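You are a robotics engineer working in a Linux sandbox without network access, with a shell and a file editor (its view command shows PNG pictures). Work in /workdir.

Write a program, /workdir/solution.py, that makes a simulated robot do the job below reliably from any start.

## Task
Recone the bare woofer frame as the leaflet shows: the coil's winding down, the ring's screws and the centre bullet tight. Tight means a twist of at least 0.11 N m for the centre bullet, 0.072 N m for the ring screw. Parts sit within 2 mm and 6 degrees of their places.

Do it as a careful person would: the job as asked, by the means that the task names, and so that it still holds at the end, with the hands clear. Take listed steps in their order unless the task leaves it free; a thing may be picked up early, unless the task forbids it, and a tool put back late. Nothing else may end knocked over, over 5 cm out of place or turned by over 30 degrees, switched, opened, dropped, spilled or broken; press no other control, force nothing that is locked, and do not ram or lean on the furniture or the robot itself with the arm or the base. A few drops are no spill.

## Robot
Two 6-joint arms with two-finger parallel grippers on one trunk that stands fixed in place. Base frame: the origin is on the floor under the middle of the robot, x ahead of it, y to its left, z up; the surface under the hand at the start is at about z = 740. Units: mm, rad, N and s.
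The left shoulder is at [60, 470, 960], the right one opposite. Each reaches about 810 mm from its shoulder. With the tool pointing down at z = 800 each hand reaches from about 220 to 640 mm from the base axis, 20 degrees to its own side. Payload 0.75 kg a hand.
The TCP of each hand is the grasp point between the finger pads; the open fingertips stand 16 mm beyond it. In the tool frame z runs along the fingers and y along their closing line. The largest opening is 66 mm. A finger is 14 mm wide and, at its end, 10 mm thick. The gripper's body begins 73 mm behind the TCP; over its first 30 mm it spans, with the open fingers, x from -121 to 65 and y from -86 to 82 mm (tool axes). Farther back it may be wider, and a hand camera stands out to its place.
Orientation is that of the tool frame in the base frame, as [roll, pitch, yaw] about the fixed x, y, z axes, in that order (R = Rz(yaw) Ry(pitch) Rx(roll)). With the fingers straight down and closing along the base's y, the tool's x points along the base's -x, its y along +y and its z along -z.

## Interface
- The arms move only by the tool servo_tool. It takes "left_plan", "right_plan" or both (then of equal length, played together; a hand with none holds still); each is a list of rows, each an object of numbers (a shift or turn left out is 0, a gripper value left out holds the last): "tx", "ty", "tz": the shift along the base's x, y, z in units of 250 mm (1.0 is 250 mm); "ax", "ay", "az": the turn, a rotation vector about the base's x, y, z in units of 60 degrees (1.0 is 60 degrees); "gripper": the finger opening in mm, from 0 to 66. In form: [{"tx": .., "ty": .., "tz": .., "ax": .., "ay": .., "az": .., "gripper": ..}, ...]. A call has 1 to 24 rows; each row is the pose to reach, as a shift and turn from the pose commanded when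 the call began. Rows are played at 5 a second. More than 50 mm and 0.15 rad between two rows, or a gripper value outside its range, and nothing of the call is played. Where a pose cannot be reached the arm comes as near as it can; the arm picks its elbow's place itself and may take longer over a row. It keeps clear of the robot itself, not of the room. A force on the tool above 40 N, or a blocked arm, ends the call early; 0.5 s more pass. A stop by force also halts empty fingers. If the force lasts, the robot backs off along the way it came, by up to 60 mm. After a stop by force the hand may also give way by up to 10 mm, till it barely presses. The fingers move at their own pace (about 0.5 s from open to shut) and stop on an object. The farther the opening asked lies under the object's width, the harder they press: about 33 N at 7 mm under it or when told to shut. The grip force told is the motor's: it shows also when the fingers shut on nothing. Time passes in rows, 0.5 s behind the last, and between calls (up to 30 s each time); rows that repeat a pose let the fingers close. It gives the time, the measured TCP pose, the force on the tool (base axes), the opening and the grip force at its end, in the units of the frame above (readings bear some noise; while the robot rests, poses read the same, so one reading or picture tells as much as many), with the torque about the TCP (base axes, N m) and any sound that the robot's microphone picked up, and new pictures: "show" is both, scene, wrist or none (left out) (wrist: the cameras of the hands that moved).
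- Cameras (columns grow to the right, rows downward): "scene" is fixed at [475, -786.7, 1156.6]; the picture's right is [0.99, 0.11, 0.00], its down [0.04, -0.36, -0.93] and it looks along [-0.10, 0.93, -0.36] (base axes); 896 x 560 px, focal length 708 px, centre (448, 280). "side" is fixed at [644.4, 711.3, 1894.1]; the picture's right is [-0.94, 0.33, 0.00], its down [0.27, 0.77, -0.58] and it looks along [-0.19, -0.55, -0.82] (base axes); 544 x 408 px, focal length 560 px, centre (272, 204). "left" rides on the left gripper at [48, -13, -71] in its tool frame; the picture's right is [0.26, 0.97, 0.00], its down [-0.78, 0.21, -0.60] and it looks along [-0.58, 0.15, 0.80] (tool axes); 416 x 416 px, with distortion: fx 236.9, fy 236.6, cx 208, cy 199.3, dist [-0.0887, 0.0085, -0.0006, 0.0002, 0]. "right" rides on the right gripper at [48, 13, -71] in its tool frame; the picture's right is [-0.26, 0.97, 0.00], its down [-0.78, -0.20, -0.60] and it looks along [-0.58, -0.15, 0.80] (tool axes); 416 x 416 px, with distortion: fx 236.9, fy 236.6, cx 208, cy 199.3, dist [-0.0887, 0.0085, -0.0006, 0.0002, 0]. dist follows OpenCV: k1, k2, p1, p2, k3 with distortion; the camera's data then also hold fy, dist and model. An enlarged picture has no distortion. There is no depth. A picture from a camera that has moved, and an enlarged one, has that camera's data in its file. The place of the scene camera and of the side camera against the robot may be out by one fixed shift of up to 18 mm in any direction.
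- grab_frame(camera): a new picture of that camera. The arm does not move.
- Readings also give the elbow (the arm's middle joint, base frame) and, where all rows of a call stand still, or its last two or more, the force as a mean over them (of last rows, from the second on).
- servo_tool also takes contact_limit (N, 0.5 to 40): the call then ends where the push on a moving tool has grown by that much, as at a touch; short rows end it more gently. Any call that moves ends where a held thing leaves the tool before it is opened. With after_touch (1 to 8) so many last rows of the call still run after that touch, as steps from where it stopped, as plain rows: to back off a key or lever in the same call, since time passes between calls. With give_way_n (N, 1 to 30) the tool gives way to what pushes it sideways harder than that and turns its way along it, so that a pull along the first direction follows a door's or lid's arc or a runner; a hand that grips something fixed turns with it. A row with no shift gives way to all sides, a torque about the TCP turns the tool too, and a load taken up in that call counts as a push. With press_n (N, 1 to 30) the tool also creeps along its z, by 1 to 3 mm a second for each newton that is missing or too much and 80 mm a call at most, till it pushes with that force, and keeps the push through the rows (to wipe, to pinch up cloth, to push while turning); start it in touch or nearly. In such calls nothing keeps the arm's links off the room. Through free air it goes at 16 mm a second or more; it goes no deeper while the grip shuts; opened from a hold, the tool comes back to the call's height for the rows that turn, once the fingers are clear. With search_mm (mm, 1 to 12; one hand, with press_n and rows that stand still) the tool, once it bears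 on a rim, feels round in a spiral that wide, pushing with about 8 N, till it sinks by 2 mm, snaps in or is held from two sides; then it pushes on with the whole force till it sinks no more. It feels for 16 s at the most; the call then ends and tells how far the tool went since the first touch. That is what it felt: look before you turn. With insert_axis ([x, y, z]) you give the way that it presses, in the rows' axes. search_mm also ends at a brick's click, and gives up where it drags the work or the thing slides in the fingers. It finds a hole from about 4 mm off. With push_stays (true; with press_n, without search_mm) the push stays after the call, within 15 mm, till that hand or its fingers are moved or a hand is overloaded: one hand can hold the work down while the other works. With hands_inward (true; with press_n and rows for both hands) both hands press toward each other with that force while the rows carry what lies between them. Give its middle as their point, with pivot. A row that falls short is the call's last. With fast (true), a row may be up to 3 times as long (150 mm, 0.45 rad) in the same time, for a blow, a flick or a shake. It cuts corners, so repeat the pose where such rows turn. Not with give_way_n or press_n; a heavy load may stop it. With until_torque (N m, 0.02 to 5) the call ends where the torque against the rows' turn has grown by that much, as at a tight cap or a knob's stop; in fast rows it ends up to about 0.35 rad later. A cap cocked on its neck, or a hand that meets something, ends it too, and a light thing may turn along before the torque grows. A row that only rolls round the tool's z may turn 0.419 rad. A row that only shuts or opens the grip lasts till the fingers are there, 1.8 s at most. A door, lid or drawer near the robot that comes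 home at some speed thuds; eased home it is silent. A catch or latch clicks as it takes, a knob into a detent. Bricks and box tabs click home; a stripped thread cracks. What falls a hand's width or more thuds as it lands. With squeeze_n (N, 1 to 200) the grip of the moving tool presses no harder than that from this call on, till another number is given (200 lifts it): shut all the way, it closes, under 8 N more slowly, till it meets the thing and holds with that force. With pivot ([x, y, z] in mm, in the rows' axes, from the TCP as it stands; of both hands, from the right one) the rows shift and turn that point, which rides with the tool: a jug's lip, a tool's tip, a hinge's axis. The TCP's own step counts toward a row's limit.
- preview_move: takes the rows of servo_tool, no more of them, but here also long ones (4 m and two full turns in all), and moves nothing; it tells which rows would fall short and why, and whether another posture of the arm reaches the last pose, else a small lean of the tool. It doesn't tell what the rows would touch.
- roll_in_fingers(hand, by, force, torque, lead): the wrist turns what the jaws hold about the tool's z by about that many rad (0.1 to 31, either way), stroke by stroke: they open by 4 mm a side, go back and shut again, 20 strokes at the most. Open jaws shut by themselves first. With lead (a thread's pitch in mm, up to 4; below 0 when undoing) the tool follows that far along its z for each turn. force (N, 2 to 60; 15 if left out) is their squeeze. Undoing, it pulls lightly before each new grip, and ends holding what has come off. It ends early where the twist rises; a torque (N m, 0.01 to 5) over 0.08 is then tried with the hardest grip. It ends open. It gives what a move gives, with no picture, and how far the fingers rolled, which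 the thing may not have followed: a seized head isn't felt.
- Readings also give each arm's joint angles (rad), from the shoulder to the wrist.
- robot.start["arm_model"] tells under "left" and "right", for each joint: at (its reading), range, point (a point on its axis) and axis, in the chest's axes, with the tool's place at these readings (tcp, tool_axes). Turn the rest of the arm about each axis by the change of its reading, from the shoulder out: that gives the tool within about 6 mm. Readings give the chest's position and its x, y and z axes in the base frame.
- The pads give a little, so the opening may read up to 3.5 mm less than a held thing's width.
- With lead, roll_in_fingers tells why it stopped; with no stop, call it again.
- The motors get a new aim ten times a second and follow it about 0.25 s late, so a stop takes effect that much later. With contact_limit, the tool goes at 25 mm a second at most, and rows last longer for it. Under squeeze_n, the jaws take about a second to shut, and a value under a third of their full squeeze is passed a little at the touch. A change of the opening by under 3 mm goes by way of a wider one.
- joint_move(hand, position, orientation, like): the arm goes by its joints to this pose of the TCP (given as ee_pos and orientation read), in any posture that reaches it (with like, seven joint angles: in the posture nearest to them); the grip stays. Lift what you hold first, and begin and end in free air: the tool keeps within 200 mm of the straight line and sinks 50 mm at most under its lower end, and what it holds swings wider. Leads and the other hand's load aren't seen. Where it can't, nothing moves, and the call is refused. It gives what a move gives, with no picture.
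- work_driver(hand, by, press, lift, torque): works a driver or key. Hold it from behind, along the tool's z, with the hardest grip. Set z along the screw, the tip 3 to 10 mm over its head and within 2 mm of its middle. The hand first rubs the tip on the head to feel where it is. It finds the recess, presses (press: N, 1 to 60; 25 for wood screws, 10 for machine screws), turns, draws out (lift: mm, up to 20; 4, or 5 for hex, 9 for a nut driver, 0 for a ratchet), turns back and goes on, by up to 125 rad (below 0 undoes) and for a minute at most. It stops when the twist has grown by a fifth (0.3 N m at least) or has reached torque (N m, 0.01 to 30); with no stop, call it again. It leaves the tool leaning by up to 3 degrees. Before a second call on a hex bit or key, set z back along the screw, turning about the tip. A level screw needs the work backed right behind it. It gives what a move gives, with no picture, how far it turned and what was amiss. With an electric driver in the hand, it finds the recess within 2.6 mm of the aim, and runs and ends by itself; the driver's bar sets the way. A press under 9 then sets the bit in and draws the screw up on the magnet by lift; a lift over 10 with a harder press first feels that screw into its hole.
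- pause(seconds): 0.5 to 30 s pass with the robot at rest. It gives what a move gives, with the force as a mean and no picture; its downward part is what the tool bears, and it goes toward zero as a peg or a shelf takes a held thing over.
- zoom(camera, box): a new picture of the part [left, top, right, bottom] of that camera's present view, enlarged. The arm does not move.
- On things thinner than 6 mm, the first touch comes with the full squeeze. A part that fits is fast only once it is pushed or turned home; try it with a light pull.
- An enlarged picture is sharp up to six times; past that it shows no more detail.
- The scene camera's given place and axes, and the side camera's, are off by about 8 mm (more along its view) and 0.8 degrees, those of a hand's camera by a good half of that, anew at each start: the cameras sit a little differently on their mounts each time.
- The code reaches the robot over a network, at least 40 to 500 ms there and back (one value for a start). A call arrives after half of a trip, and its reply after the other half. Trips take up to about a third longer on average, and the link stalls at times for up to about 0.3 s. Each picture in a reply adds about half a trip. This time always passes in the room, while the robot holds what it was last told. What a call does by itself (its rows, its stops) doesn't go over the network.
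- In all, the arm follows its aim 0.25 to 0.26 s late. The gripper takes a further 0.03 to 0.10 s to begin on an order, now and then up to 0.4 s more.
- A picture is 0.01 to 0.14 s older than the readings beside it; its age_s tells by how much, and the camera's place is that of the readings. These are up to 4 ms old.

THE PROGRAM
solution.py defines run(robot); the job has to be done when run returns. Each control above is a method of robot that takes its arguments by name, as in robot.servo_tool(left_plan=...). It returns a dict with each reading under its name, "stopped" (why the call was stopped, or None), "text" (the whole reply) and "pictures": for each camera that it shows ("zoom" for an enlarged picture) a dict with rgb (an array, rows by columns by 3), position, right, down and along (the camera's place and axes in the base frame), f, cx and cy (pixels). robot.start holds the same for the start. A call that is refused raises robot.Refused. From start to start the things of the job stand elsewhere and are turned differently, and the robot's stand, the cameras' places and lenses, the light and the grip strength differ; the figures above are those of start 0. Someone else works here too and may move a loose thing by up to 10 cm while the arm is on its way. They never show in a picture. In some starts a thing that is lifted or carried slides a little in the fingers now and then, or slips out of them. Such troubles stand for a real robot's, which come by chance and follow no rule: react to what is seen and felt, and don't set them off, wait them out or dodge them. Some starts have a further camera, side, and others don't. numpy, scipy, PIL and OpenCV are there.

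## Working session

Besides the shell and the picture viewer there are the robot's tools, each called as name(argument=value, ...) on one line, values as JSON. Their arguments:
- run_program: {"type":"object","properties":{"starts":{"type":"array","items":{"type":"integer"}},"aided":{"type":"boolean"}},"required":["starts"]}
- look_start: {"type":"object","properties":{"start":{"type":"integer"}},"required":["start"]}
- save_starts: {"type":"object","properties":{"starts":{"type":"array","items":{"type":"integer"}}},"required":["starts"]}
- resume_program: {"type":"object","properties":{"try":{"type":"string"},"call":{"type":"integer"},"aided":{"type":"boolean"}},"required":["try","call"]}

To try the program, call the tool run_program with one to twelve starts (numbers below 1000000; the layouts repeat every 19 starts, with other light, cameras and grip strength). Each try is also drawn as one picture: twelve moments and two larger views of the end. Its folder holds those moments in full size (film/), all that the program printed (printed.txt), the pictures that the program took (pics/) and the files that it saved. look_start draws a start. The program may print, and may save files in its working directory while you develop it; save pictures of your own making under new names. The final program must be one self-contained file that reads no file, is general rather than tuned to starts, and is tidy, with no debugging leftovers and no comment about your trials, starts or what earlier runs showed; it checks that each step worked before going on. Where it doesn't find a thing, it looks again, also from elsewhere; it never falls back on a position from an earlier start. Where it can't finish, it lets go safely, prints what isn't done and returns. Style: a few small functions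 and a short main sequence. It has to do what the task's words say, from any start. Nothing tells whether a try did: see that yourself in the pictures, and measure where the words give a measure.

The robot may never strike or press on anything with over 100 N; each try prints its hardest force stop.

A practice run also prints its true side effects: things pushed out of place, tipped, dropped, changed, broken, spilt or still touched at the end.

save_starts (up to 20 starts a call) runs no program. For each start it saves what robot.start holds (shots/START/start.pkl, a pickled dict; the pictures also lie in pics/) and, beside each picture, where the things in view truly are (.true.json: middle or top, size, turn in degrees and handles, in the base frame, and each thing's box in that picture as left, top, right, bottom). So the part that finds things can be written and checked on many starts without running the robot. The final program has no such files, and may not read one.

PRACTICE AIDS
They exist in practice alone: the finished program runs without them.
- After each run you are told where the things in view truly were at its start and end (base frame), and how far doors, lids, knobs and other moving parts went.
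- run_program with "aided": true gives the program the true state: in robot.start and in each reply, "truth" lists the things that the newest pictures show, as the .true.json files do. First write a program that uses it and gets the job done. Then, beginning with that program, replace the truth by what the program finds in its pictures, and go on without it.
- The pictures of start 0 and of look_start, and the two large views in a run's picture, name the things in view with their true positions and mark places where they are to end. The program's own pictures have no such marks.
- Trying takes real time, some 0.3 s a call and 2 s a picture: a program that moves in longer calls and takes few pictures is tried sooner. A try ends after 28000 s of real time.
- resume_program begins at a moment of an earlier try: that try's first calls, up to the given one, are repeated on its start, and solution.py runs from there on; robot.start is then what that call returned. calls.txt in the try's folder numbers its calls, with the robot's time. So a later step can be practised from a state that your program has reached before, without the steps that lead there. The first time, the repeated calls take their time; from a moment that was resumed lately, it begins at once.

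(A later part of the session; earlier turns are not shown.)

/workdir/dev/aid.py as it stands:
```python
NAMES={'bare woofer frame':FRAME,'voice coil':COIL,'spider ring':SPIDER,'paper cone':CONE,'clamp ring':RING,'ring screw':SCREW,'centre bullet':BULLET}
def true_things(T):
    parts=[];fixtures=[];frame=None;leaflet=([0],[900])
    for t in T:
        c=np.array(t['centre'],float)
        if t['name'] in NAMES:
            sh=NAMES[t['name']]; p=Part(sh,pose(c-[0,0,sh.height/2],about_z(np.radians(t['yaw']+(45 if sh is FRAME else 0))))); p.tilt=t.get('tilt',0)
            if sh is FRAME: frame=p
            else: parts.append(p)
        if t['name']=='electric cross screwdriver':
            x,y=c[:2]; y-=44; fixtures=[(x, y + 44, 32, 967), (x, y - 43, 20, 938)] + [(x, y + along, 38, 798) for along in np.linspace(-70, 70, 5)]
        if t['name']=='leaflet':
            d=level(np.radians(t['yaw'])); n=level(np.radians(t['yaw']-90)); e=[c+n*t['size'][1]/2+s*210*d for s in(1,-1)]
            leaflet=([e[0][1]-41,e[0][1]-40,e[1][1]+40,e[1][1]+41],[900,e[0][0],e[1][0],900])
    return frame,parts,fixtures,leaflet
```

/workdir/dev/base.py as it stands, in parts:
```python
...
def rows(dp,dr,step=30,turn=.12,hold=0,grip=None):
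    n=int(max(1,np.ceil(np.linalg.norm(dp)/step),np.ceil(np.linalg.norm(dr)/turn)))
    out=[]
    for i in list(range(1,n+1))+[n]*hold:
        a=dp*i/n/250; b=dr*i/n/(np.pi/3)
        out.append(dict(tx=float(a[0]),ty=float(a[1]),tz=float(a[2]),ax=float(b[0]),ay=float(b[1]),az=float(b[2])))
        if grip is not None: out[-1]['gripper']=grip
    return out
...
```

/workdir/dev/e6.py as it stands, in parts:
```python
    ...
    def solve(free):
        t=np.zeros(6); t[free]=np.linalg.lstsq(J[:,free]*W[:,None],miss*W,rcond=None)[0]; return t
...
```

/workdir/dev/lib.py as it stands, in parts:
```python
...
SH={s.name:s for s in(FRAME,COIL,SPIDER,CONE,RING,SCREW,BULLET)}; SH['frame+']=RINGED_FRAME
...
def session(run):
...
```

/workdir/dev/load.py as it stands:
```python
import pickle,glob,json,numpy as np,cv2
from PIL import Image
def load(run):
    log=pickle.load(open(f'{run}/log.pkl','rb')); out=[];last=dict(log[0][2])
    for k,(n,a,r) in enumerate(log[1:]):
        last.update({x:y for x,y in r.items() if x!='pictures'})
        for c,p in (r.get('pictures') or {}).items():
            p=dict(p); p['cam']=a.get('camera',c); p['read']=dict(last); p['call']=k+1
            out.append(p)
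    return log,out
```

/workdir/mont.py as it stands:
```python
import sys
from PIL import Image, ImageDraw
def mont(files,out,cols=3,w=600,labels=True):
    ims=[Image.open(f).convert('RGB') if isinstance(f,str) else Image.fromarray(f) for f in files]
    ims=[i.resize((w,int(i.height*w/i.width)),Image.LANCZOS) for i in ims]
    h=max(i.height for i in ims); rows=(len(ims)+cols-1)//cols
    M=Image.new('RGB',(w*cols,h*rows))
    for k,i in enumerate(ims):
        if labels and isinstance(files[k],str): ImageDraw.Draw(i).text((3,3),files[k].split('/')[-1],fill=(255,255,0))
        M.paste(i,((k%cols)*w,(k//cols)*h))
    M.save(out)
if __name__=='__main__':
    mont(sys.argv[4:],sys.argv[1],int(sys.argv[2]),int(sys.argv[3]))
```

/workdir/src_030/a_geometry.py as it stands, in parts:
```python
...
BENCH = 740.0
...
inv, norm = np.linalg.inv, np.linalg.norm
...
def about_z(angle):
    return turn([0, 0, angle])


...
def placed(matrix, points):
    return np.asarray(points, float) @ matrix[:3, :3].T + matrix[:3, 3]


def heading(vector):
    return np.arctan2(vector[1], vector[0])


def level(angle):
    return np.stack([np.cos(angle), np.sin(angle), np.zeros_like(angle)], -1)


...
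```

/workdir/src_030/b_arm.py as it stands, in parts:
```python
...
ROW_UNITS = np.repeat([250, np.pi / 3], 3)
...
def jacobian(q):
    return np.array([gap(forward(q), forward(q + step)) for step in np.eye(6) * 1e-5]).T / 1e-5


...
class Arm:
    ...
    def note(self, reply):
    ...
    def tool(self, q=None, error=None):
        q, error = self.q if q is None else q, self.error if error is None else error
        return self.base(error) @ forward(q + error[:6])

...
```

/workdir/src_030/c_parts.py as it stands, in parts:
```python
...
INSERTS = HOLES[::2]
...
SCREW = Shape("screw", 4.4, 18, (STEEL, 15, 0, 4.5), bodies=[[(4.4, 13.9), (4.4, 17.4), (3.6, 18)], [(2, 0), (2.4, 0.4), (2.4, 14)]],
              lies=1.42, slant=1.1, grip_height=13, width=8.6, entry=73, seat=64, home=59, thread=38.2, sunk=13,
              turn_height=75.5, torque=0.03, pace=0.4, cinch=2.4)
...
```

```bash
cd /workdir && cat > dev/q44.py <<'EOF'
# path of the held part's bottom relative to the woofer (as believed), near entry, in hand axes
exec(open('/workdir/dev/lib.py').read())
import re
def nums(s): return np.array([float(x) for x in re.findall(r'-?[\d.]+',s)])
want=sys.argv[1]; sh=SH[want]
for run in sys.argv[2:]:
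    log,arms,F,V,tags=session(run); name=None; wat=None
    for l in open(f'/workdir/runs/{run}/out.txt'):
        if l.startswith('< plan'): name=l.split()[3]; arm=arms[l.split()[2]]; hop=0
        if name!=want: continue
        m=re.match(r'  fit (\S+) (\w+) \[(.*?)\]',l)
        if m and m[1]=='watch_woofer': wat=[t[2] for t in tags if t[0].startswith('watch_woofer ') and t[1]==nums(m[3])[-1]][-1]
        if m and m[1]=='gauge_grip': c=int(nums(m[3])[0]); at=[t[2] for t in tags if t[1]==c][-1]; held=inv(arm.tool(V[c].q))@at; path=[]
        if l.startswith('      c ') and wat is not None and 'path' in dir():
            k=int(l.split()[2]); arm.note(log[k][2]); P=arm.tool()@held; Rz=about_z(heading(arm.tool()[:3,1])-np.pi/2)
            T=placed(wat,INSERTS) if sh is SCREW else wat[None,:3,3]; t=T[norm(T[:,:2]-P[:2,3],axis=1).argmin()]
            d=(P[:3,3]-t*[1,1,0]-[0,0,BENCH+sh.entry])@Rz; path.append(d)
        if l.startswith('< lower') and wat is not None:
            rad=level(heading(arm.tool()[:3,3]-arm.shoulder))@Rz
            print(run[9:],arm.name[0],hop,'rad',rad[:2].round(1),' '.join('(%.1f %.1f %.1f)'%tuple(d) for d in [d for d in path if -5<d[2]<5][:7]),'->',l.split()[2]); hop+=1
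EOF
python3 dev/q44.py coil $(ls runs | grep ^030)
```

```text
38 l 0 rad [ 1. -0.] (-1.5 -0.6 2.9) (0.7 -0.1 1.9) (0.9 -0.4 1.7) (0.6 -0.7 1.4) (2.1 -0.9 0.5) (2.2 -0.9 0.6) (2.3 -0.9 0.5) -> 14.3
38 l 1 rad [ 1. -0.] (-0.5 0.9 2.6) (-1.1 0.6 0.9) (0.4 0.8 0.5) (0.4 0.8 0.3) (0.4 0.7 0.2) (0.6 -0.3 -0.8) (0.8 -0.3 -0.9) -> 13.21
38 l 2 rad [ 1. -0.] (-0.6 -3.0 3.5) (-0.5 -2.9 3.4) (0.1 -2.9 3.1) (0.2 -2.6 3.1) (0.7 -0.8 2.9) (0.5 -0.7 2.6) (0.2 -0.5 2.2) -> 12.77
38 l 3 rad [ 1. -0.] (-3.2 0.0 4.3) (-0.3 -0.1 1.2) (0.0 -0.1 1.0) (1.0 -0.1 0.6) (0.9 -0.6 -0.2) -> 13.78
38 l 4 rad [ 1. -0.] (0.3 -2.0 3.4) (0.5 -2.4 1.1) (0.2 -2.2 0.6) (0.2 -0.9 -0.7) (0.3 -0.9 -0.8) (0.2 -0.8 -0.9) (0.2 -0.9 -0.8) -> 12.74
38 l 5 rad [ 1. -0.] (-1.8 2.2 0.9) (-1.2 2.5 0.9) (-0.1 2.2 0.5) (0.7 2.2 0.7) (0.8 2.2 0.6) (0.8 2.2 0.6) (0.8 2.2 0.6) -> 14.04
38 l 6 rad [ 1. -0.] (1.4 -2.9 4.7) (0.9 -3.1 2.0) (0.4 -3.6 0.6) (1.5 -3.6 0.8) (1.9 -3.8 0.9) (2.1 -3.8 0.9) (2.1 -3.8 0.8) -> 14.31
38 l 7 rad [ 1. -0.] (0.7 0.5 3.6) (-0.0 0.0 0.8) (3.3 -0.5 0.6) (3.3 -0.5 0.6) (3.5 -0.6 0.5) (3.6 -0.6 0.5) (2.2 -0.8 0.7) -> 14.49
38 l 8 rad [ 1. -0.] (-4.9 -2.4 2.7) (-3.3 -2.1 1.8) (-3.4 -2.0 0.8) (-2.0 -1.4 0.7) (-0.4 -1.2 0.6) (-0.2 -0.7 -1.5) (-0.7 -0.8 -3.0) -> 0.42
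39 l 0 rad [1.  0.1] (-1.9 0.6 3.6) (-0.2 1.2 3.3) (0.2 0.8 2.5) (-0.1 0.7 2.2) (-0.2 0.6 1.9) (-2.0 0.1 -2.0) (-1.8 -0.0 -3.8) -> 0.94
41 l 0 rad [1. 0.] (0.7 -0.3 1.6) (2.2 -0.1 1.3) (0.9 -0.2 -1.1) (-0.5 -0.2 -4.7) -> -0.11
42 l 0 rad [ 1. -0.] (0.1 0.3 1.5) (-0.0 0.3 0.8) (0.3 0.3 0.6) (1.5 -0.6 0.6) (1.7 -0.5 0.4) (1.3 1.1 -0.7) (1.9 0.7 -0.8) -> 13.26
42 l 1 rad [ 1. -0.] (-1.8 1.0 1.5) (0.5 1.4 1.4) (0.5 1.4 1.0) (2.5 1.9 1.1) (2.4 1.9 0.9) (2.3 1.9 0.7) (2.3 1.8 0.5) -> 13.42
42 l 2 rad [ 1. -0.] (-2.3 -0.9 3.9) (-0.8 -0.8 1.9) (0.1 -0.9 0.9) (1.7 -0.7 -0.1) (2.5 -0.7 -0.2) (2.7 -0.4 -0.8) (2.4 0.0 -0.9) -> 13.21
42 l 3 rad [ 1. -0.] (-1.9 1.5 1.8) (0.6 0.9 1.3) (0.5 0.2 -1.6) (0.6 0.0 -1.8) (0.9 0.2 -4.4) -> 0.41
43 l 0 rad [ 1.  -0.1] (-2.8 0.9 4.0) (-0.6 0.4 3.7) (-1.2 0.5 2.4) (1.1 0.4 2.1) (1.0 0.4 1.9) (0.9 0.3 1.7) (0.6 0.3 1.4) -> 0.63
44 r 0 rad [1. 0.] (-1.3 -0.3 2.5) (-2.6 -0.1 1.2) (-0.2 0.8 0.9) (-0.2 0.8 0.7) (-0.4 0.8 0.5) (-0.4 0.8 0.2) (0.2 0.7 0.1) -> -0.09
48 l 0 rad [ 1. -0.] (-1.0 -0.2 3.4) (0.3 -0.6 1.7) (0.7 -0.4 1.5) (0.3 0.2 1.3) (0.9 0.0 0.2) (1.0 0.0 0.0) -> 13.72
48 l 1 rad [ 1. -0.] (-2.5 1.1 3.0) (0.8 0.9 2.2) (0.7 1.0 1.9) (0.9 1.0 1.9) (2.2 1.0 1.2) (3.4 1.1 1.2) (3.4 1.2 1.1) -> 14.52
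48 l 2 rad [ 1.  -0.1] (-1.8 -1.2 5.0) (-1.5 -1.7 3.4) (-1.4 -1.9 3.1) (-2.0 -1.5 1.5) (-1.3 -1.6 0.8) (0.1 -0.5 0.7) (-0.4 -0.1 -1.1) -> 0.52
49 l 0 rad [ 1. -0.] (1.5 -0.7 4.5) (1.8 -0.1 3.1) (1.4 -0.0 2.8) (0.5 -0.4 1.2) (0.4 -0.4 0.9) (0.4 -0.4 0.7) (1.7 -0.4 -0.1) -> 13.31
49 l 1 rad [ 1. -0.] (0.9 -0.0 3.7) (0.9 0.2 1.9) (1.6 0.6 1.5) (1.6 0.7 1.3) (2.1 1.0 1.2) (2.4 1.1 0.9) (2.6 1.1 0.8) -> 14.27
49 l 2 rad [ 1. -0.] (-2.2 -2.6 2.2) (1.8 -2.6 1.9) (1.1 -1.8 1.5) (0.7 -1.7 1.1) (0.5 -1.0 0.8) (0.8 -0.9 -0.2) (1.0 -0.8 -1.3) -> 0.28
51 l 0 rad [1.  0.1] (-1.3 -2.6 2.6) (1.9 -0.1 2.4) (2.9 -0.6 1.6) (2.9 -0.5 1.6) (3.0 -0.4 1.6) -> 14.52
51 l 1 rad [1.  0.1] (-0.1 1.3 4.9) (-1.2 1.2 1.1) (0.3 2.5 1.2) (0.2 2.5 1.0) (0.3 2.5 1.0) (0.5 2.4 1.0) (0.6 2.4 1.0) -> 14.27
51 l 2 rad [1. 0.] (-2.6 -3.1 4.5) (-1.7 -2.9 3.6) (-1.7 -2.9 1.3) (-1.6 -2.8 1.3) (0.8 -2.6 1.5) (0.7 -2.5 1.4) (0.7 -0.5 1.4) -> 0.44
52 l 0 rad [1. 0.] (-2.1 -1.6 4.0) (-1.8 -1.0 2.2) (-1.3 -0.9 1.9) (3.6 0.1 1.9) (1.9 0.2 1.2) (1.8 0.2 1.1) (1.6 0.3 0.9) -> 13.19
52 l 1 rad [1. 0.] (0.4 0.1 3.7) (0.6 0.1 2.5) (-0.3 0.5 0.2) (0.5 0.4 0.1) (0.5 0.4 -0.1) (0.6 0.3 -0.2) (0.7 -0.1 -0.4) -> 13.24
52 l 2 rad [1. 0.] (-1.5 -1.3 2.8) (-1.6 -1.4 2.5) (-1.7 -2.2 1.8) (-1.6 -2.3 1.0) (-0.3 -2.4 0.9) (-0.2 -2.3 0.9) (-0.0 -2.3 0.9) -> 12.76
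52 l 3 rad [1. 0.] (0.1 1.2 3.7) (0.3 1.5 3.6) (0.3 1.5 3.4) (0.2 1.4 3.0) (0.1 1.4 2.7) (-0.0 0.4 2.2) (0.1 0.2 1.6) -> 0.1
54 l 0 rad [-0.8 -0.6] (2.4 1.1 0.5) (2.2 1.0 0.5) (0.0 0.2 0.5) (0.3 0.5 -0.1) (0.1 0.5 -0.1) (-0.1 0.3 -0.6) (-0.8 -0.2 -3.2) -> 0.33
55 r 0 rad [ 1.  -0.1] (-2.0 2.3 3.7) (-1.3 1.1 2.8) (0.7 -1.6 2.9) (1.2 -0.6 2.8) (0.2 -0.4 2.4) (0.2 -0.3 2.1) (1.2 -0.9 0.7) -> 12.04
55 r 1 rad [ 1.  -0.1] (-1.7 -1.8 3.9) (-0.3 -1.3 2.6) (-0.3 -1.2 2.2) (-0.1 -2.0 2.2) (-0.3 -1.9 1.9) (-0.4 -1.4 1.6) (-0.5 -1.3 1.5) -> 13.3
55 r 2 rad [ 1.  -0.1] (-1.6 0.9 4.2) (-1.8 1.0 3.7) (-2.8 1.2 1.0) (-2.5 2.4 0.0) (-2.7 1.0 -0.4) (-1.5 0.8 0.2) (-0.8 0.4 -0.6) -> -0.58
```

```bash
cd /workdir && cat > dev/q45.py <<'EOF'
# commanded joint increments against observed q and q+lag, in glide calls
exec(open('/workdir/dev/lib.py').read())
run=sys.argv[1]; log,arms,F,V,tags=session(run)
for k in range(int(sys.argv[2]),int(sys.argv[3])):
    n,kw,r=log[k]
    if n!='servo_tool': continue
    a=arms['left' if 'left_plan' in kw else 'right']; rows=kw[a.name+'_plan']; last=np.array([rows[-1].get(x,0) for x in('tx','ty','tz','ax','ay','az')])*ROW_UNITS
    q0,l0=a.q.copy(),a.lag.copy(); a.note(r)
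    f=lambda v:' '.join('%5.1f'%x for x in v[:5]*1000)
    print(k,len(rows),'%4.1f %4.1f'%(norm(last[:3]),1000*norm(last[3:])),'cmd',f(np.linalg.solve(jacobian(q0),last)),'| dq',f(a.q-q0),'| d(q+lag)',f(a.q+a.lag-q0-l0),'| lag',f(a.lag))
EOF
python3 dev/q45.py 030_start38 156 215
```

```text
157 8 81.2 28.5 cmd  -2.5  44.1 205.3   3.0 -222.3 | dq -281.5 511.7 -389.6   4.9 -295.0 | d(q+lag) -280.4 530.0 -381.2   3.2 -300.6 | lag  -0.3  16.2   8.1  -1.9  -6.6
159 2  7.6  4.3 cmd   0.5  13.6   0.0   2.1 -17.3 | dq  -1.2  21.1  -1.5   1.3  -4.5 | d(q+lag)  -0.1  22.3 -17.1   2.5  -4.0 | lag   0.7  17.3  -7.5  -0.7  -6.1
160 2  3.0 11.3 cmd   1.0   3.3   0.0   1.8 -14.5 | dq   0.7   5.9  -3.2   2.0 -20.6 | d(q+lag)  -1.1   9.3   2.6   6.0 -18.1 | lag  -1.1  20.8  -1.7   3.4  -3.6
161 2  0.9  1.9 cmd   0.5   1.2   0.0   1.3  -2.6 | dq   0.2   0.4  -0.4  -0.0  -0.0 | d(q+lag)  -0.3  -5.6   1.6  -1.7  -0.6 | lag  -1.5  14.9   0.2   1.7  -4.2
162 2  0.8  1.8 cmd   0.4   1.1   0.0   1.3  -2.4 | dq   0.1  -0.0   1.0   0.2  -4.0 | d(q+lag)   2.1   0.9   6.5   0.6  -5.9 | lag   0.6  15.7   5.6   2.0  -6.1
163 2  0.7  1.2 cmd   0.4   0.9  -0.0   1.2  -1.0 | dq   0.4   1.7  -3.0   0.2   2.3 | d(q+lag)   0.6   1.5 -12.0  -0.6   6.6 | lag   0.8  15.6  -3.3   1.2  -1.8
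164 2  0.5  1.2 cmd   0.2   0.8   0.0   1.2  -0.5 | dq   0.4  -0.6   1.9   7.4  -3.9 | d(q+lag)  -0.8  -1.3  10.3   7.5  -7.8 | lag  -0.4  14.9   5.0   1.3  -5.7
165 2  0.6  1.6 cmd  -0.5   0.6   0.0  -0.9   0.4 | dq   0.1   1.7  -2.5  -0.2   2.8 | d(q+lag)   0.4   4.2  -2.1  -0.1   3.0 | lag  -0.1  17.4   5.5   1.4  -5.6
166 2  0.5  1.4 cmd  -0.6  -0.0   0.0  -0.9   0.7 | dq   0.4  -1.0   3.3  -0.1  -2.3 | d(q+lag)  -0.3  -1.7   2.7   0.5  -1.3 | lag  -0.7  16.7   4.8   1.9  -4.5
167 2  0.6  1.3 cmd  -0.8  -0.0   0.0  -0.8  -0.2 | dq  -0.1  -1.0   3.1   0.3  -3.1 | d(q+lag)  -1.3  -6.2   3.9  -0.3  -4.1 | lag  -1.9  11.5   5.6   1.3  -5.5
168 2  0.6  1.2 cmd  -0.7   0.0  -0.0  -0.9  -0.6 | dq  -0.5   0.8   1.8   0.2  -3.5 | d(q+lag)   2.2   2.7   3.2  -4.0  -3.2 | lag   0.9  13.4   7.1  -2.8  -5.2
169 2  0.5  1.2 cmd  -0.5   0.0   0.0  -1.0  -0.4 | dq  -0.1  -0.3   1.3   0.0  -1.0 | d(q+lag)  -0.3   3.3  -4.8   0.6   1.4 | lag   0.7  16.9   0.9  -2.2  -2.7
170 2  0.5  1.3 cmd  -0.4  -0.0   0.0  -1.0  -0.7 | dq  -0.7   0.3   0.5  -0.0  -0.8 | d(q+lag)  -1.5   2.3  -6.7   0.1   5.7 | lag  -0.1  19.0  -6.3  -2.1   3.7
171 2  2.5  1.4 cmd   0.1   4.5   0.0  -1.1  -3.9 | dq  -0.8   2.6  -4.8   0.1   2.2 | d(q+lag)  -1.1  -1.2   2.8   0.7  -7.9 | lag  -0.5  15.1   1.3  -1.5  -6.3
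172 2  2.5  1.8 cmd   0.3   4.4   0.0  -1.1  -3.1 | dq  -0.2   1.9  -0.9   0.0  -1.0 | d(q+lag)  -2.7  10.7   2.4   1.9  -1.9 | lag  -2.9  24.0   4.6   0.4  -7.2
173 2  2.5  2.0 cmd   0.4   4.4   0.0  -1.2  -2.8 | dq   2.7  -0.2   2.4  -5.0  -2.5 | d(q+lag)   4.7  11.8  -1.3  -9.0   2.8 | lag  -0.9  35.9   0.9  -3.6  -1.9
174 2  2.5  1.8 cmd  -0.4   4.4  -0.0   0.3  -3.1 | dq   0.2   0.4  -0.4  -0.0  -0.0 | d(q+lag)   0.1   9.4  11.2  -1.2  -8.4 | lag  -0.9  44.9  12.5  -4.8 -10.2
175 5 65.8 70.4 cmd   1.1 -95.0 -31.9   5.1  56.7 | dq  -2.0 -18.1 -55.0   4.5  59.3 | d(q+lag)  -1.8 -97.6 -80.0  12.2  75.4 | lag  -0.7 -34.6 -12.6   2.9   5.9
176 4 39.8 52.9 cmd   5.1 -46.1 -49.6  -7.5 148.3 | dq   1.5 -18.1 -118.6  -9.4 179.3 | d(q+lag)   2.3  -6.9 -118.1 -11.9 178.4 | lag   0.1 -23.3 -12.1   0.4   5.0
177 3  5.2 10.4 cmd   2.1 -21.0  44.6   8.5 -22.4 | dq   3.1 -27.7  54.9   2.9 -32.0 | d(q+lag)   5.4 -37.0  73.1   5.7 -42.6 | lag   2.5 -32.7   6.2   3.3  -5.6
182 8 77.5 16.1 cmd  -2.3  50.1 164.2  -3.2 -198.7 | dq  -1.3  11.6 145.7   5.9 -183.1 | d(q+lag)  -2.4  58.5 147.7   0.7 -183.4 | lag   1.4  14.2   8.2  -1.9  -5.9
184 2  9.3  4.8 cmd  -0.0  16.7   0.0  -0.4 -21.3 | dq   0.1  16.9   1.8  -1.7 -25.7 | d(q+lag)  -0.4  15.2   1.0  -3.1 -25.4 | lag   1.0  12.6   7.4  -3.2  -5.6
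185 2  4.4  2.5 cmd  -0.0   7.9  -0.0   0.1 -10.0 | dq   0.0  10.1   2.0   0.0  -5.1 | d(q+lag)  -0.5  18.4  -6.1   1.2  -4.6 | lag   0.4  20.9  -0.6  -2.1  -5.1
186 2  1.7  6.3 cmd  -0.1   2.3   0.0   0.1  -8.6 | dq   0.5   9.5  -6.9  -2.1  -9.8 | d(q+lag)   2.4  -2.0   0.9  -2.2 -10.8 | lag   2.2   9.4   7.1  -2.1  -6.1
187 2  2.5  1.1 cmd  -0.2   4.5   0.0   0.7  -3.8 | dq   0.1  -0.1   1.2   0.1  -3.1 | d(q+lag)  -1.2  11.4  -5.7  -0.0  -3.5 | lag   1.0  20.9   0.3  -2.2  -6.4
188 2  2.5  1.4 cmd  -0.3   4.4  -0.0   0.7  -3.3 | dq  -0.6  -0.2   2.2   1.6  -6.9 | d(q+lag)   0.4  -4.9  10.5   1.3  -7.0 | lag   2.0  16.2   8.7  -2.5  -6.6
189 2  2.5  2.3 cmd  -0.1   4.4  -0.0   0.2  -2.1 | dq  -0.1   1.0   0.9  -2.3  -2.0 | d(q+lag)  -0.9  17.6   0.7  -1.2  -4.6 | lag   1.2  32.9   8.4  -1.4  -9.1
190 5 57.1 55.2 cmd  -0.9 -85.1 -24.5   1.8  54.4 | dq   1.1 -22.1 -26.7   2.9  52.9 | d(q+lag)   0.9 -91.1 -48.7   5.7  67.9 | lag   1.0 -36.1 -13.6   1.4   5.8
191 4 43.4 52.7 cmd  -3.3 -33.9 -90.5  -0.0 176.6 | dq   0.4  -2.3 -163.9  -0.2 218.3 | d(q+lag)  -1.6   2.2 -163.1  -3.1 218.1 | lag  -1.0 -31.6 -12.8  -1.5   5.6
192 3  5.2  5.0 cmd  -1.9 -10.8  37.1   3.5 -29.2 | dq  -3.8 -16.0  40.8   1.4 -36.7 | d(q+lag)  -3.9 -22.5  57.9   5.2 -48.4 | lag  -1.1 -38.2   4.3   2.3  -6.1
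197 8 77.9 33.0 cmd   1.5  78.2 110.9  -7.1 -157.2 | dq  -0.9  49.7  76.7  -1.3 -138.6 | d(q+lag)  -0.6 107.2  80.1  -5.3 -137.7 | lag  -0.8  19.3   7.7  -1.8  -5.2
199 2  6.2  0.6 cmd   0.5  10.9  -0.0  -0.2 -10.7 | dq  -0.4  10.0   1.8   1.1 -10.8 | d(q+lag)   1.6  10.3   0.0   1.3 -11.4 | lag   1.2  19.6   5.9  -1.6  -5.9
200 2  3.1  1.2 cmd   0.6   5.4   0.0  -0.5  -6.4 | dq   0.4   6.1  -0.6  -1.1  -6.5 | d(q+lag)  -2.1   7.7   2.2  -1.6  -6.8 | lag  -1.3  21.2   8.7  -2.1  -6.2
201 2  1.5  0.6 cmd   0.5   2.5   0.0  -0.2  -2.9 | dq  -0.1   3.3  -0.2  -0.2  -0.1 | d(q+lag)   2.7  -0.5  -5.6   0.1   1.1 | lag   1.5  17.4   3.3  -1.8  -4.9
202 2  0.7  1.8 cmd   0.6   0.9  -0.0  -0.1  -2.7 | dq  -0.1  -1.2  10.9  -1.5 -14.8 | d(q+lag)  -2.5  -6.0  15.2  -1.8 -16.1 | lag  -0.9  12.5   7.6  -2.2  -6.2
203 2  0.6  2.3 cmd   0.7  -0.0   0.0   0.4  -1.9 | dq   0.5   0.6   0.5  -0.5  -0.1 | d(q+lag)   3.6   5.9  -8.3  -0.5   5.8 | lag   2.2  17.9  -1.2  -2.1  -0.3
204 2  0.6  2.6 cmd   0.4  -0.0   0.0   0.6  -2.5 | dq   3.2   3.2  -1.9  -3.1   0.6 | d(q+lag)   2.0  -0.6  -1.3  -3.3  -2.4 | lag   1.1  14.1  -0.5  -2.3  -3.3
205 2  0.6  3.3 cmd  -1.0   0.0  -0.0   1.7  -2.6 | dq   0.1   0.8  -1.2  -0.0   0.4 | d(q+lag)   0.0  11.6  14.1   5.6  -4.7 | lag   1.1  24.9  14.8   3.3  -8.4
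206 2  0.6  3.0 cmd  -1.0  -0.0   0.0   1.6  -2.2 | dq   0.1  -0.3   0.9  -0.0  -0.6 | d(q+lag)  -1.0   6.9  -6.6  -1.2   5.8 | lag  -0.1  32.1   7.4   2.1  -1.9
207 2  0.6  3.2 cmd  -1.1   0.0  -0.0   1.7  -2.5 | dq  -1.6  -1.8   3.4   4.0  -3.4 | d(q+lag)  -1.6  -3.1  -4.5   3.8   0.9 | lag  -0.1  30.7  -0.5   2.0   2.4
208 2  0.6  2.6 cmd  -0.5   0.0  -0.0   0.4  -2.5 | dq  -0.3   0.7  -1.3   1.2   0.7 | d(q+lag)  -0.9   2.3  -0.5   1.4   0.3 | lag  -0.7  32.4   0.3   2.2   2.0
209 2  0.5  2.2 cmd  -0.4  -0.0   0.0   0.0  -2.2 | dq  -0.0   2.0  -4.5  -0.1   4.5 | d(q+lag)   1.3   0.6 -12.0  -2.7   0.3 | lag   0.7  31.0  -7.2  -0.4  -2.3
210 2  0.5  2.0 cmd  -0.4  -0.0   0.0   0.1  -2.0 | dq   0.0  -1.3   2.3   0.1  -3.1 | d(q+lag)  -1.3  -0.4   8.9   1.4  -5.3 | lag  -0.7  31.8  -0.6   0.9  -4.5
211 2  2.5  0.6 cmd  -0.2   4.4  -0.0  -0.1  -4.5 | dq  -0.2   1.8  -3.6   0.0   1.8 | d(q+lag)  -1.8   1.8   2.5  -1.4  -3.8 | lag  -2.3  31.7   5.5  -0.5 -10.1
212 2  2.5  0.9 cmd  -0.2   4.4   0.0  -0.1  -3.8 | dq  -0.1  -0.3   1.9   0.4  -6.5 | d(q+lag)   2.5   1.8  -1.3  -0.8  -6.3 | lag   0.3  33.8   2.3  -1.7  -9.9
213 5 55.6 49.3 cmd  -0.0 -85.6 -18.7   1.9  55.1 | dq  -1.2 -17.7 -39.1   2.9  45.0 | d(q+lag)  -3.1 -87.5 -54.8   1.5  60.4 | lag  -1.7 -35.9 -13.4  -3.1   5.6
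214 4 43.8 41.8 cmd   5.2 -65.5 -22.9  -2.0 130.0 | dq   1.2 -47.1 -56.6   0.2 143.8 | d(q+lag)   3.6 -46.2 -56.5   2.3 144.2 | lag   0.7 -35.1 -13.2  -0.9   6.0
```

```bash
cd /workdir && cat > dev/q46.py <<'EOF'
# stats of the unexplained joint command change by kind of call
exec(open('/workdir/dev/lib.py').read())
D={}
for run in sys.argv[1:]:
    log,arms,F,V,tags=session(run); prev={}
    for k in range(1,len(log)):
        n,kw,r=log[k]
        if n not in('servo_tool','joint_move'): continue
        a=arms['left' if 'left_plan' in kw or kw.get('hand')=='left' else 'right']; q0,l0=a.q.copy(),a.lag.copy(); a.note(r)
        if n!='servo_tool' or r['stopped']: continue
        rows=kw[a.name+'_plan']; last=np.array([rows[-1].get(x,0) for x in('tx','ty','tz','ax','ay','az')])*ROW_UNITS
        s=norm(last[:3]); kind='zero open' if not last.any() and rows[0].get('gripper',0)>0 else 'zero shut' if not last.any() else f'rows{len(rows)} <{min([x for x in(.4,.8,1.5,3,8,1000) if s<x])}'
        if len(rows)>3 or s>8: continue
        c=np.linalg.solve(jacobian(q0),last); e=a.q+a.lag-q0-l0-c
        D.setdefault(kind,[]).append(np.r_[e[:5]*1000,(a.q-q0)[:5]*1000,(jacobian(q0)@e)*[1,1,1,1000,1000,1000]])
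for k in sorted(D):
    A=np.array(D[k]); print('%-12s'%k,len(A),'unexplained',(1.48*np.median(abs(A[:,:5]),0)).round(1),'rms',A[:,:5].std(0).round(1),'dq rms',np.sqrt((A[:,5:10]**2).mean(0)).round(1),'cart',A[:,10:].std(0).round(1))
EOF
python3 dev/q46.py 030_start38 030_start42 030_start52 030_start55; python3 - <<'EOF'
import pickle
L=pickle.load(open('/workdir/runs/030_start38/log.pkl','rb'))
for k in (201,202,203): print(L[k][2]['text'][:700])
print(L[0][2]['arm_model']['left'])
EOF
```

```text
rows2 <0.4   74 unexplained [1.9 4.1 4.9 1.3 3.4] rms [1.8 4.1 5.8 3.8 5.1] dq rms [0.4 1.1 1.5 3.6 3.1] cart [1.  1.1 2.5 4.5 3.7 2.3]
rows2 <0.8   247 unexplained [1.9 4.4 5.5 2.4 6.1] rms [1.8 4.2 6.4 5.5 6.5] dq rms [1.  1.6 2.1 4.6 4. ] cart [1.  1.1 2.1 4.6 4.  3.1]
rows2 <1.5   138 unexplained [1.9 3.7 5.2 3.6 5.9] rms [1.9 4.1 5.4 4.7 5.5] dq rms [1.1 2.6 1.8 5.6 5. ] cart [1.  0.9 1.9 4.  4.1 3.2]
rows2 <3     443 unexplained [1.9 5.  6.5 2.5 5.2] rms [2.  5.1 6.6 5.1 5.6] dq rms [0.9 4.  2.1 4.9 5.3] cart [1.1 1.5 3.1 6.4 4.6 3.1]
rows2 <8     123 unexplained [1.5 4.1 6.  3.  6. ] rms [2.  4.5 6.2 4.5 6. ] dq rms [ 1.6 11.3  3.   6.2  9.6] cart [1.  1.2 2.2 5.1 4.8 3.5]
rows3 <0.4   123 unexplained [1.8 4.6 4.9 1.6 4. ] rms [1.9 4.9 5.9 3.4 5.6] dq rms [0.7 1.1 2.  1.5 2.4] cart [0.9 1.1 2.7 5.5 4.6 6.2]
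rows3 <0.8   121 unexplained [1.9 4.4 6.5 1.7 8.1] rms [1.8 4.4 6.7 2.8 6.8] dq rms [0.7 1.  2.4 2.5 3.6] cart [0.9 1.1 1.8 5.1 3.8 5.1]
rows3 <1.5   120 unexplained [2.  5.2 7.7 2.2 9.2] rms [1.8 5.1 7.9 3.5 7.8] dq rms [1.5 1.4 3.2 7.3 4.5] cart [1.1 1.1 2.7 6.  5.1 4.7]
rows3 <3     169 unexplained [1.6 5.  8.3 3.1 6.9] rms [1.9 5.2 8.3 3.7 7.8] dq rms [2.6 2.4 5.8 7.9 8.1] cart [1.  0.9 2.1 4.8 5.1 6.2]
rows3 <8     176 unexplained [2.  5.7 7.9 3.7 7.1] rms [2.4 5.8 9.6 4.6 7.8] dq rms [ 6.9  8.3 19.7 14.4 20.2] cart [1.1 1.2 2.5 6.1 5.  6.4]
zero open    268 unexplained [2.  3.9 3.7 2.6 4. ] rms [2.6 5.1 5.5 3.8 5.8] dq rms [1.9 3.4 4.  2.5 3.7] cart [1.  1.3 2.6 6.2 5.5 3.4]
zero shut    322 unexplained [1.8 5.4 5.7 2.2 5.2] rms [1.8 5.8 7.  3.9 6.3] dq rms [0.6 1.4 1.9 2.5 2.8] cart [1.2 1.6 3.5 7.9 5.7 3.2]
clock: 341.6
left_ee_pos: [357.4, -43.3, 811.9]
left_orientation: [3.14, 0.15, 2.15]
left_wrist_force: [-2.1, 2.4, 4.5]
left_moment: [0.36, 0.13, -0.03]
left_gripper_width: 28.2
left_finger_force: 20.0
left_joint angles: [1.049, 0.923, 0.0, 0.93, -0.012, 1.138, 0.061]
left_elbow: [197.8, 230.2, 1092.9]
right_ee_pos: [228.2, -400.9, 1060.2]
right_orientation: [3.14, 0.316, -1.714]
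right_wrist_force: [0.4, 0.1, -0.1]
right_moment: [0.0, 0.01, -0.05]
right_gripper_width: 65.8
right_finger_force: 0.1
right_joint angles: [0.049, -0.67, 0.0, 2.182, 0.311, 1.571, -1.37]
right_elbow: [-80.4, -476.5, 1232.7]
left joints allow a turn about the tool's z of: [2.967, -2.967]
chest position: [0.0, 0.1, 95
clock: 342.6
left_ee_pos: [357.1, -43.5, 809.6]
left_orientation: [3.142, 0.155, 2.152]
left_wrist_force: [4.4, -6.9, 4.5]
left_moment: [0.46, 0.16, 0.0]
left_gripper_width: 28.2
left_finger_force: 19.9
left_joint angles: [1.049, 0.925, 0.0, 0.937, -0.01, 1.126, 0.061]
left_elbow: [197.8, 230.2, 1092.9]
right_ee_pos: [228.2, -400.9, 1060.2]
right_orientation: [3.14, 0.316, -1.714]
right_wrist_force: [0.6, 0.0, 0.1]
right_moment: [0.0, 0.01, -0.03]
right_gripper_width: 65.8
right_finger_force: 0.0
right_joint angles: [0.049, -0.67, 0.0, 2.182, 0.311, 1.571, -1.37]
right_elbow: [-80.4, -476.5, 1232.7]
left joints allow a turn about the tool's z of: [2.967, -2.967]
chest position: [0.0, 0.1, 95
clock: 343.6
left_ee_pos: [357.2, -43.2, 809.1]
left_orientation: [3.142, 0.154, 2.15]
left_wrist_force: [-7.4, 10.8, 3.2]
left_moment: [0.07, -0.07, 0.02]
left_gripper_width: 28.2
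left_finger_force: 19.9
left_joint angles: [1.049, 0.925, 0.0, 0.937, -0.01, 1.126, 0.061]
left_elbow: [197.8, 230.2, 1092.9]
right_ee_pos: [228.2, -400.9, 1060.2]
right_orientation: [3.14, 0.316, -1.714]
right_wrist_force: [0.6, 0.2, 0.2]
right_moment: [-0.01, 0.02, -0.02]
right_gripper_width: 65.8
right_finger_force: 0.0
right_joint angles: [0.049, -0.67, 0.0, 2.182, 0.311, 1.571, -1.37]
right_elbow: [-80.4, -476.5, 1232.7]
left joints allow a turn about the tool's z of: [2.967, -2.967]
chest position: [0.0, 0.1
{'at': [0.76707, 0.36704, 0.0, 1.36171, 0.00227, 1.42541, 0.76498], 'range': [[-3.05433, 3.05433], [-1.81514, 1.22173], [0.0, 0.0], [0.03491, 3.10669], [-3.05433, 3.05433], [-1.8326, 2.19911], [-3.05433, 3.05433]], 'point': [[60.0, 470.0, -48.0], [60.0, 470.0, 0.0], [60.0, 470.0, 0.0], [177.5, 356.7, 258.6], [319.7, 219.6, 227.2], [390.8, 151.1, 211.4], [389.7, 151.8, 106.7]], 'axis': [[0.0, 0.0, -1.0], [0.6941, 0.7199, 0.0], [0.0, 0.0, 0.0], [0.6941, 0.7199, 0.0], [-0.7109, 0.6854, 0.1574], [0.6938, 0.7202, -0.0023], [0.0108, -0.0071, 0.9999]], 'slides': [False, False, False, False, False, False, False], 'tcp': [388.7, 152.5, 11.7], 'tool_axes': [[-1.0, 0.0009, 0.01], [0.001, 1.0, 0.0071], [-0.01, 0.0071, -0.9999]]}
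```

```bash
cd /workdir && cat > dev/q47.py <<'EOF'
exec(open('/workdir/dev/lib.py').read())
f=lambda v:' '.join('%5.1f'%x for x in v[:5]*1000)
for run in sys.argv[1:]:
    log,arms,F,V,tags=session(run); n0=0
    for k in range(1,len(log)):
        n,kw,r=log[k]
        if n not in('servo_tool','joint_move'): continue
        old={a.name:(a.q.copy(),a.lag.copy()) for a in arms.values()}
        for a in arms.values(): a.note(r)
        if n!='servo_tool': continue
        a=arms['left' if 'left_plan' in kw else 'right']; q0,l0=old[a.name]
        rows=kw[a.name+'_plan']; last=np.array([rows[-1].get(x,0) for x in('tx','ty','tz','ax','ay','az')])*ROW_UNITS
        if not last.any() and a.tool()[2,3]>900 and abs(l0[:5]).max()<.004: print(k,'dq',f(a.q-q0),'| lag0',f(l0),'| lag',f(a.lag),'cart',jacobian(q0)@(a.q+a.lag-q0-l0)*[1,1,1,1000,1000,1000])
EOF
python3 dev/q47.py 030_start38 030_start42 030_start52 030_start55 030_start49
```

```text
408 dq   0.1  -0.5   0.5  -2.2  -0.6 | lag0   0.5  -0.1  -0.6   0.3  -0.2 | lag   0.7   1.4  -0.2  -1.9  -1.3 cart [ 0.31 -0.77 -0.69 -4.34  0.06 -0.55]
497 dq  -0.6   0.0  -0.0   0.1  -0.2 | lag0   0.6   1.3  -0.3   0.3  -0.1 | lag  -0.1   1.3   0.5   3.2  -1.8 cart [ 0.2   0.32 -0.37  2.78 -1.11 -0.17]
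549 dq  -5.4   0.4  -0.2   2.2   0.5 | lag0  -0.1  -1.2   0.3  -0.8   0.1 | lag  -0.3  -0.9   2.1   2.4  -2.7 cart [ 0.54  0.07 -0.29  5.08 -1.56  0.76]
984 dq   0.1   0.4  -0.5  -0.0   0.2 | lag0   0.3   0.2  -0.5   0.2   0.3 | lag  -0.5   2.5  -2.3   2.5   2.5 cart [ 0.2   0.27  0.1   2.57  2.31 -1.32]
1097 dq   3.6  -0.4   0.2  -2.2  -0.4 | lag0   0.3   0.2   0.4   0.0   0.1 | lag   1.6   3.0  -0.7  -2.4  -2.5 cart [ 0.76  0.01 -0.34 -4.32 -0.72  0.36]
110 dq   1.2   0.5  -0.3  -0.5   0.2 | lag0  -0.2   2.1   0.4  -0.9  -0.3 | lag   1.4   3.1   0.3  -2.3   1.0 cart [ 0.    0.14 -0.11 -0.95  1.25 -6.42]
335 dq  -2.5   1.5  -1.0   2.1  -0.0 | lag0  -0.1   0.2  -0.5   0.0   0.1 | lag  -1.2   2.3  -0.6   3.2   2.4 cart [ 0.32  0.39  0.08  4.8   4.05 -0.13]
382 dq  -1.8   0.3  -0.0   2.1  -0.0 | lag0  -0.3   2.0  -0.2   0.3  -0.2 | lag   0.5   0.1   0.4  -1.7  -0.1 cart [-0.33 -0.12  0.09 -0.23 -0.58  0.7 ]
576 dq   0.0  -0.0   0.3  -0.0  -0.3 | lag0   0.2  -0.5  -0.1  -0.9  -0.3 | lag   0.8   0.1   0.2  -0.5  -0.1 cart [-0.01  0.18 -0.34  0.59  1.14  0.56]
699 dq   0.5  -1.1   0.9  -0.5  -2.0 | lag0  -0.1   0.5   0.3   0.3   0.2 | lag   1.0  -3.6   4.8  -0.9  -4.1 cart [-0.3  -0.07 -0.83 -1.   -5.51 -1.16]
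811 dq   1.2  -0.2   0.2  -1.1  -0.1 | lag0  -0.3  -0.3  -1.4   0.3  -0.1 | lag   0.8   1.0   1.2  -2.0  -0.0 cart [-0.4  -0.2  -0.97 -2.67  4.15  1.03]
939 dq   0.8  -0.3   0.5  -0.3  -1.4 | lag0   0.1  -1.9  -0.6  -0.2   0.0 | lag   1.0  -4.2   4.3  -0.9  -4.7 cart [-0.11  0.11 -1.21 -0.55 -2.86 -1.07]
1060 dq   0.0   0.0   0.0   0.0   0.0 | lag0   0.2   0.4  -0.7   0.0   0.0 | lag   0.3   1.4   2.3  -2.3  -0.7 cart [-0.41 -0.38 -1.05 -1.76  3.7   0.16]
327 dq   0.0  -0.0   0.3   0.0  -0.3 | lag0   0.1  -0.3   0.4  -0.7   0.1 | lag  -1.3   1.5   1.0   3.5   0.1 cart [ 0.09  0.6  -0.31  4.04  2.7  -1.19]
502 dq  -5.4   4.9  -0.2   3.1  -0.9 | lag0  -0.3   2.4   0.4   0.7  -0.7 | lag   0.5  -0.6   1.9   2.1  -4.1 cart [ 0.61 -0.01 -0.86  4.27 -1.41 -3.11]
634 dq   0.6   0.1  -0.4  -0.0   0.1 | lag0  -0.6  -4.0   1.2  -0.4   0.3 | lag  -1.0  -1.0  -3.0   3.3   3.9 cart [0.23 0.78 1.1  3.49 2.6  0.86]
815 dq  -1.2  -0.1   0.5  -1.0  -0.6 | lag0   0.1   0.2   0.4  -0.5  -0.2 | lag  -1.2  -3.1   3.6   3.1  -5.4 cart [ 0.05  0.04 -0.6   1.73 -5.82 -2.28]
924 dq   0.6   0.0  -0.0  -0.0  -0.2 | lag0  -0.1   0.3   1.0   1.0  -0.1 | lag  -1.1   2.4   2.9   2.7  -0.2 cart [-0.1   0.24 -0.86  1.35  4.22 -1.01]
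1056 dq   1.6  -0.3   0.4  -2.0  -0.3 | lag0  -0.3   1.7   1.9   0.5  -0.1 | lag   0.5   1.7   1.6  -3.3   2.1 cart [-0.43 -0.66  0.23 -5.55  2.01  0.26]
1252 dq   0.0  -0.0   0.3   0.0  -0.3 | lag0  -0.2  -1.3   1.2  -0.8  -0.4 | lag  -0.9  -2.2   1.0   3.0   0.0 cart [-0.17  0.61  0.35  3.91 -0.34 -0.4 ]
201 dq   7.5   0.8   0.3  -2.0  -0.5 | lag0  -0.3  -1.3  -1.5  -0.4  -0.5 | lag   1.4  -2.4   2.8  -3.4  -0.6 cart [-0.17  0.55 -1.09 -4.51  2.07  1.75]
312 dq   6.0   0.4   0.3  -1.3  -1.5 | lag0  -0.5  -1.3  -0.6   0.4   0.4 | lag  -0.3   1.8  -2.2  -2.6   2.9 cart [ 0.05  0.28 -0.43 -4.6   3.68  1.62]
500 dq  -8.5   0.9  -1.2   4.2  -0.5 | lag0  -0.6  -1.0  -0.5  -0.1   0.0 | lag  -0.7  -0.6   1.2   2.9  -3.9 cart [ 0.47 -0.08 -0.74  6.74 -1.04 -0.77]
550 dq  -0.6  -0.0  -0.3   0.1   0.5 | lag0  -0.1  -1.6   0.2  -0.2   0.1 | lag   0.1   2.8  -1.4  -3.7   2.6 cart [ 0.31 -0.71 -0.35 -4.33  4.7   0.43]
709 dq  -4.8   0.1  -0.1   2.1  -0.3 | lag0   0.2  -1.0  -0.2  -0.4  -0.1 | lag  -1.4  -0.1  -1.2   2.4  -3.7 cart [ 0.7  -0.17 -0.07  4.54 -3.25 -2.41]
808 dq   2.8  -0.5   0.2  -0.3  -0.3 | lag0  -0.1  -2.5  -0.6   0.0   0.1 | lag  -0.2  -2.0   0.6  -3.3  -2.0 cart [ 0.18 -0.21 -0.55 -3.17 -0.91 -0.77]
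933 dq  -4.4  -0.4   0.4   1.1  -0.3 | lag0  -0.1   0.5   1.3   0.7  -0.3 | lag  -1.0   0.2  -1.2   2.9  -4.1 cart [ 0.83 -0.3   0.66  2.7  -6.42 -1.68]
1075 dq   2.5  -0.2   0.8  -0.1  -0.6 | lag0  -0.2   1.4   1.0  -0.5   0.1 | lag   0.6  -1.6   0.1  -3.0  -3.3 cart [ 0.36  0.14  0.57 -1.2  -7.47  1.95]
291 dq  -0.7   0.3  -0.2   0.1   0.0 | lag0  -0.2   0.5   0.3  -0.2  -0.0 | lag   0.6   3.1   1.5  -3.1  -1.0 cart [ 0.38 -0.47 -0.95 -3.15  2.47  0.38]
```

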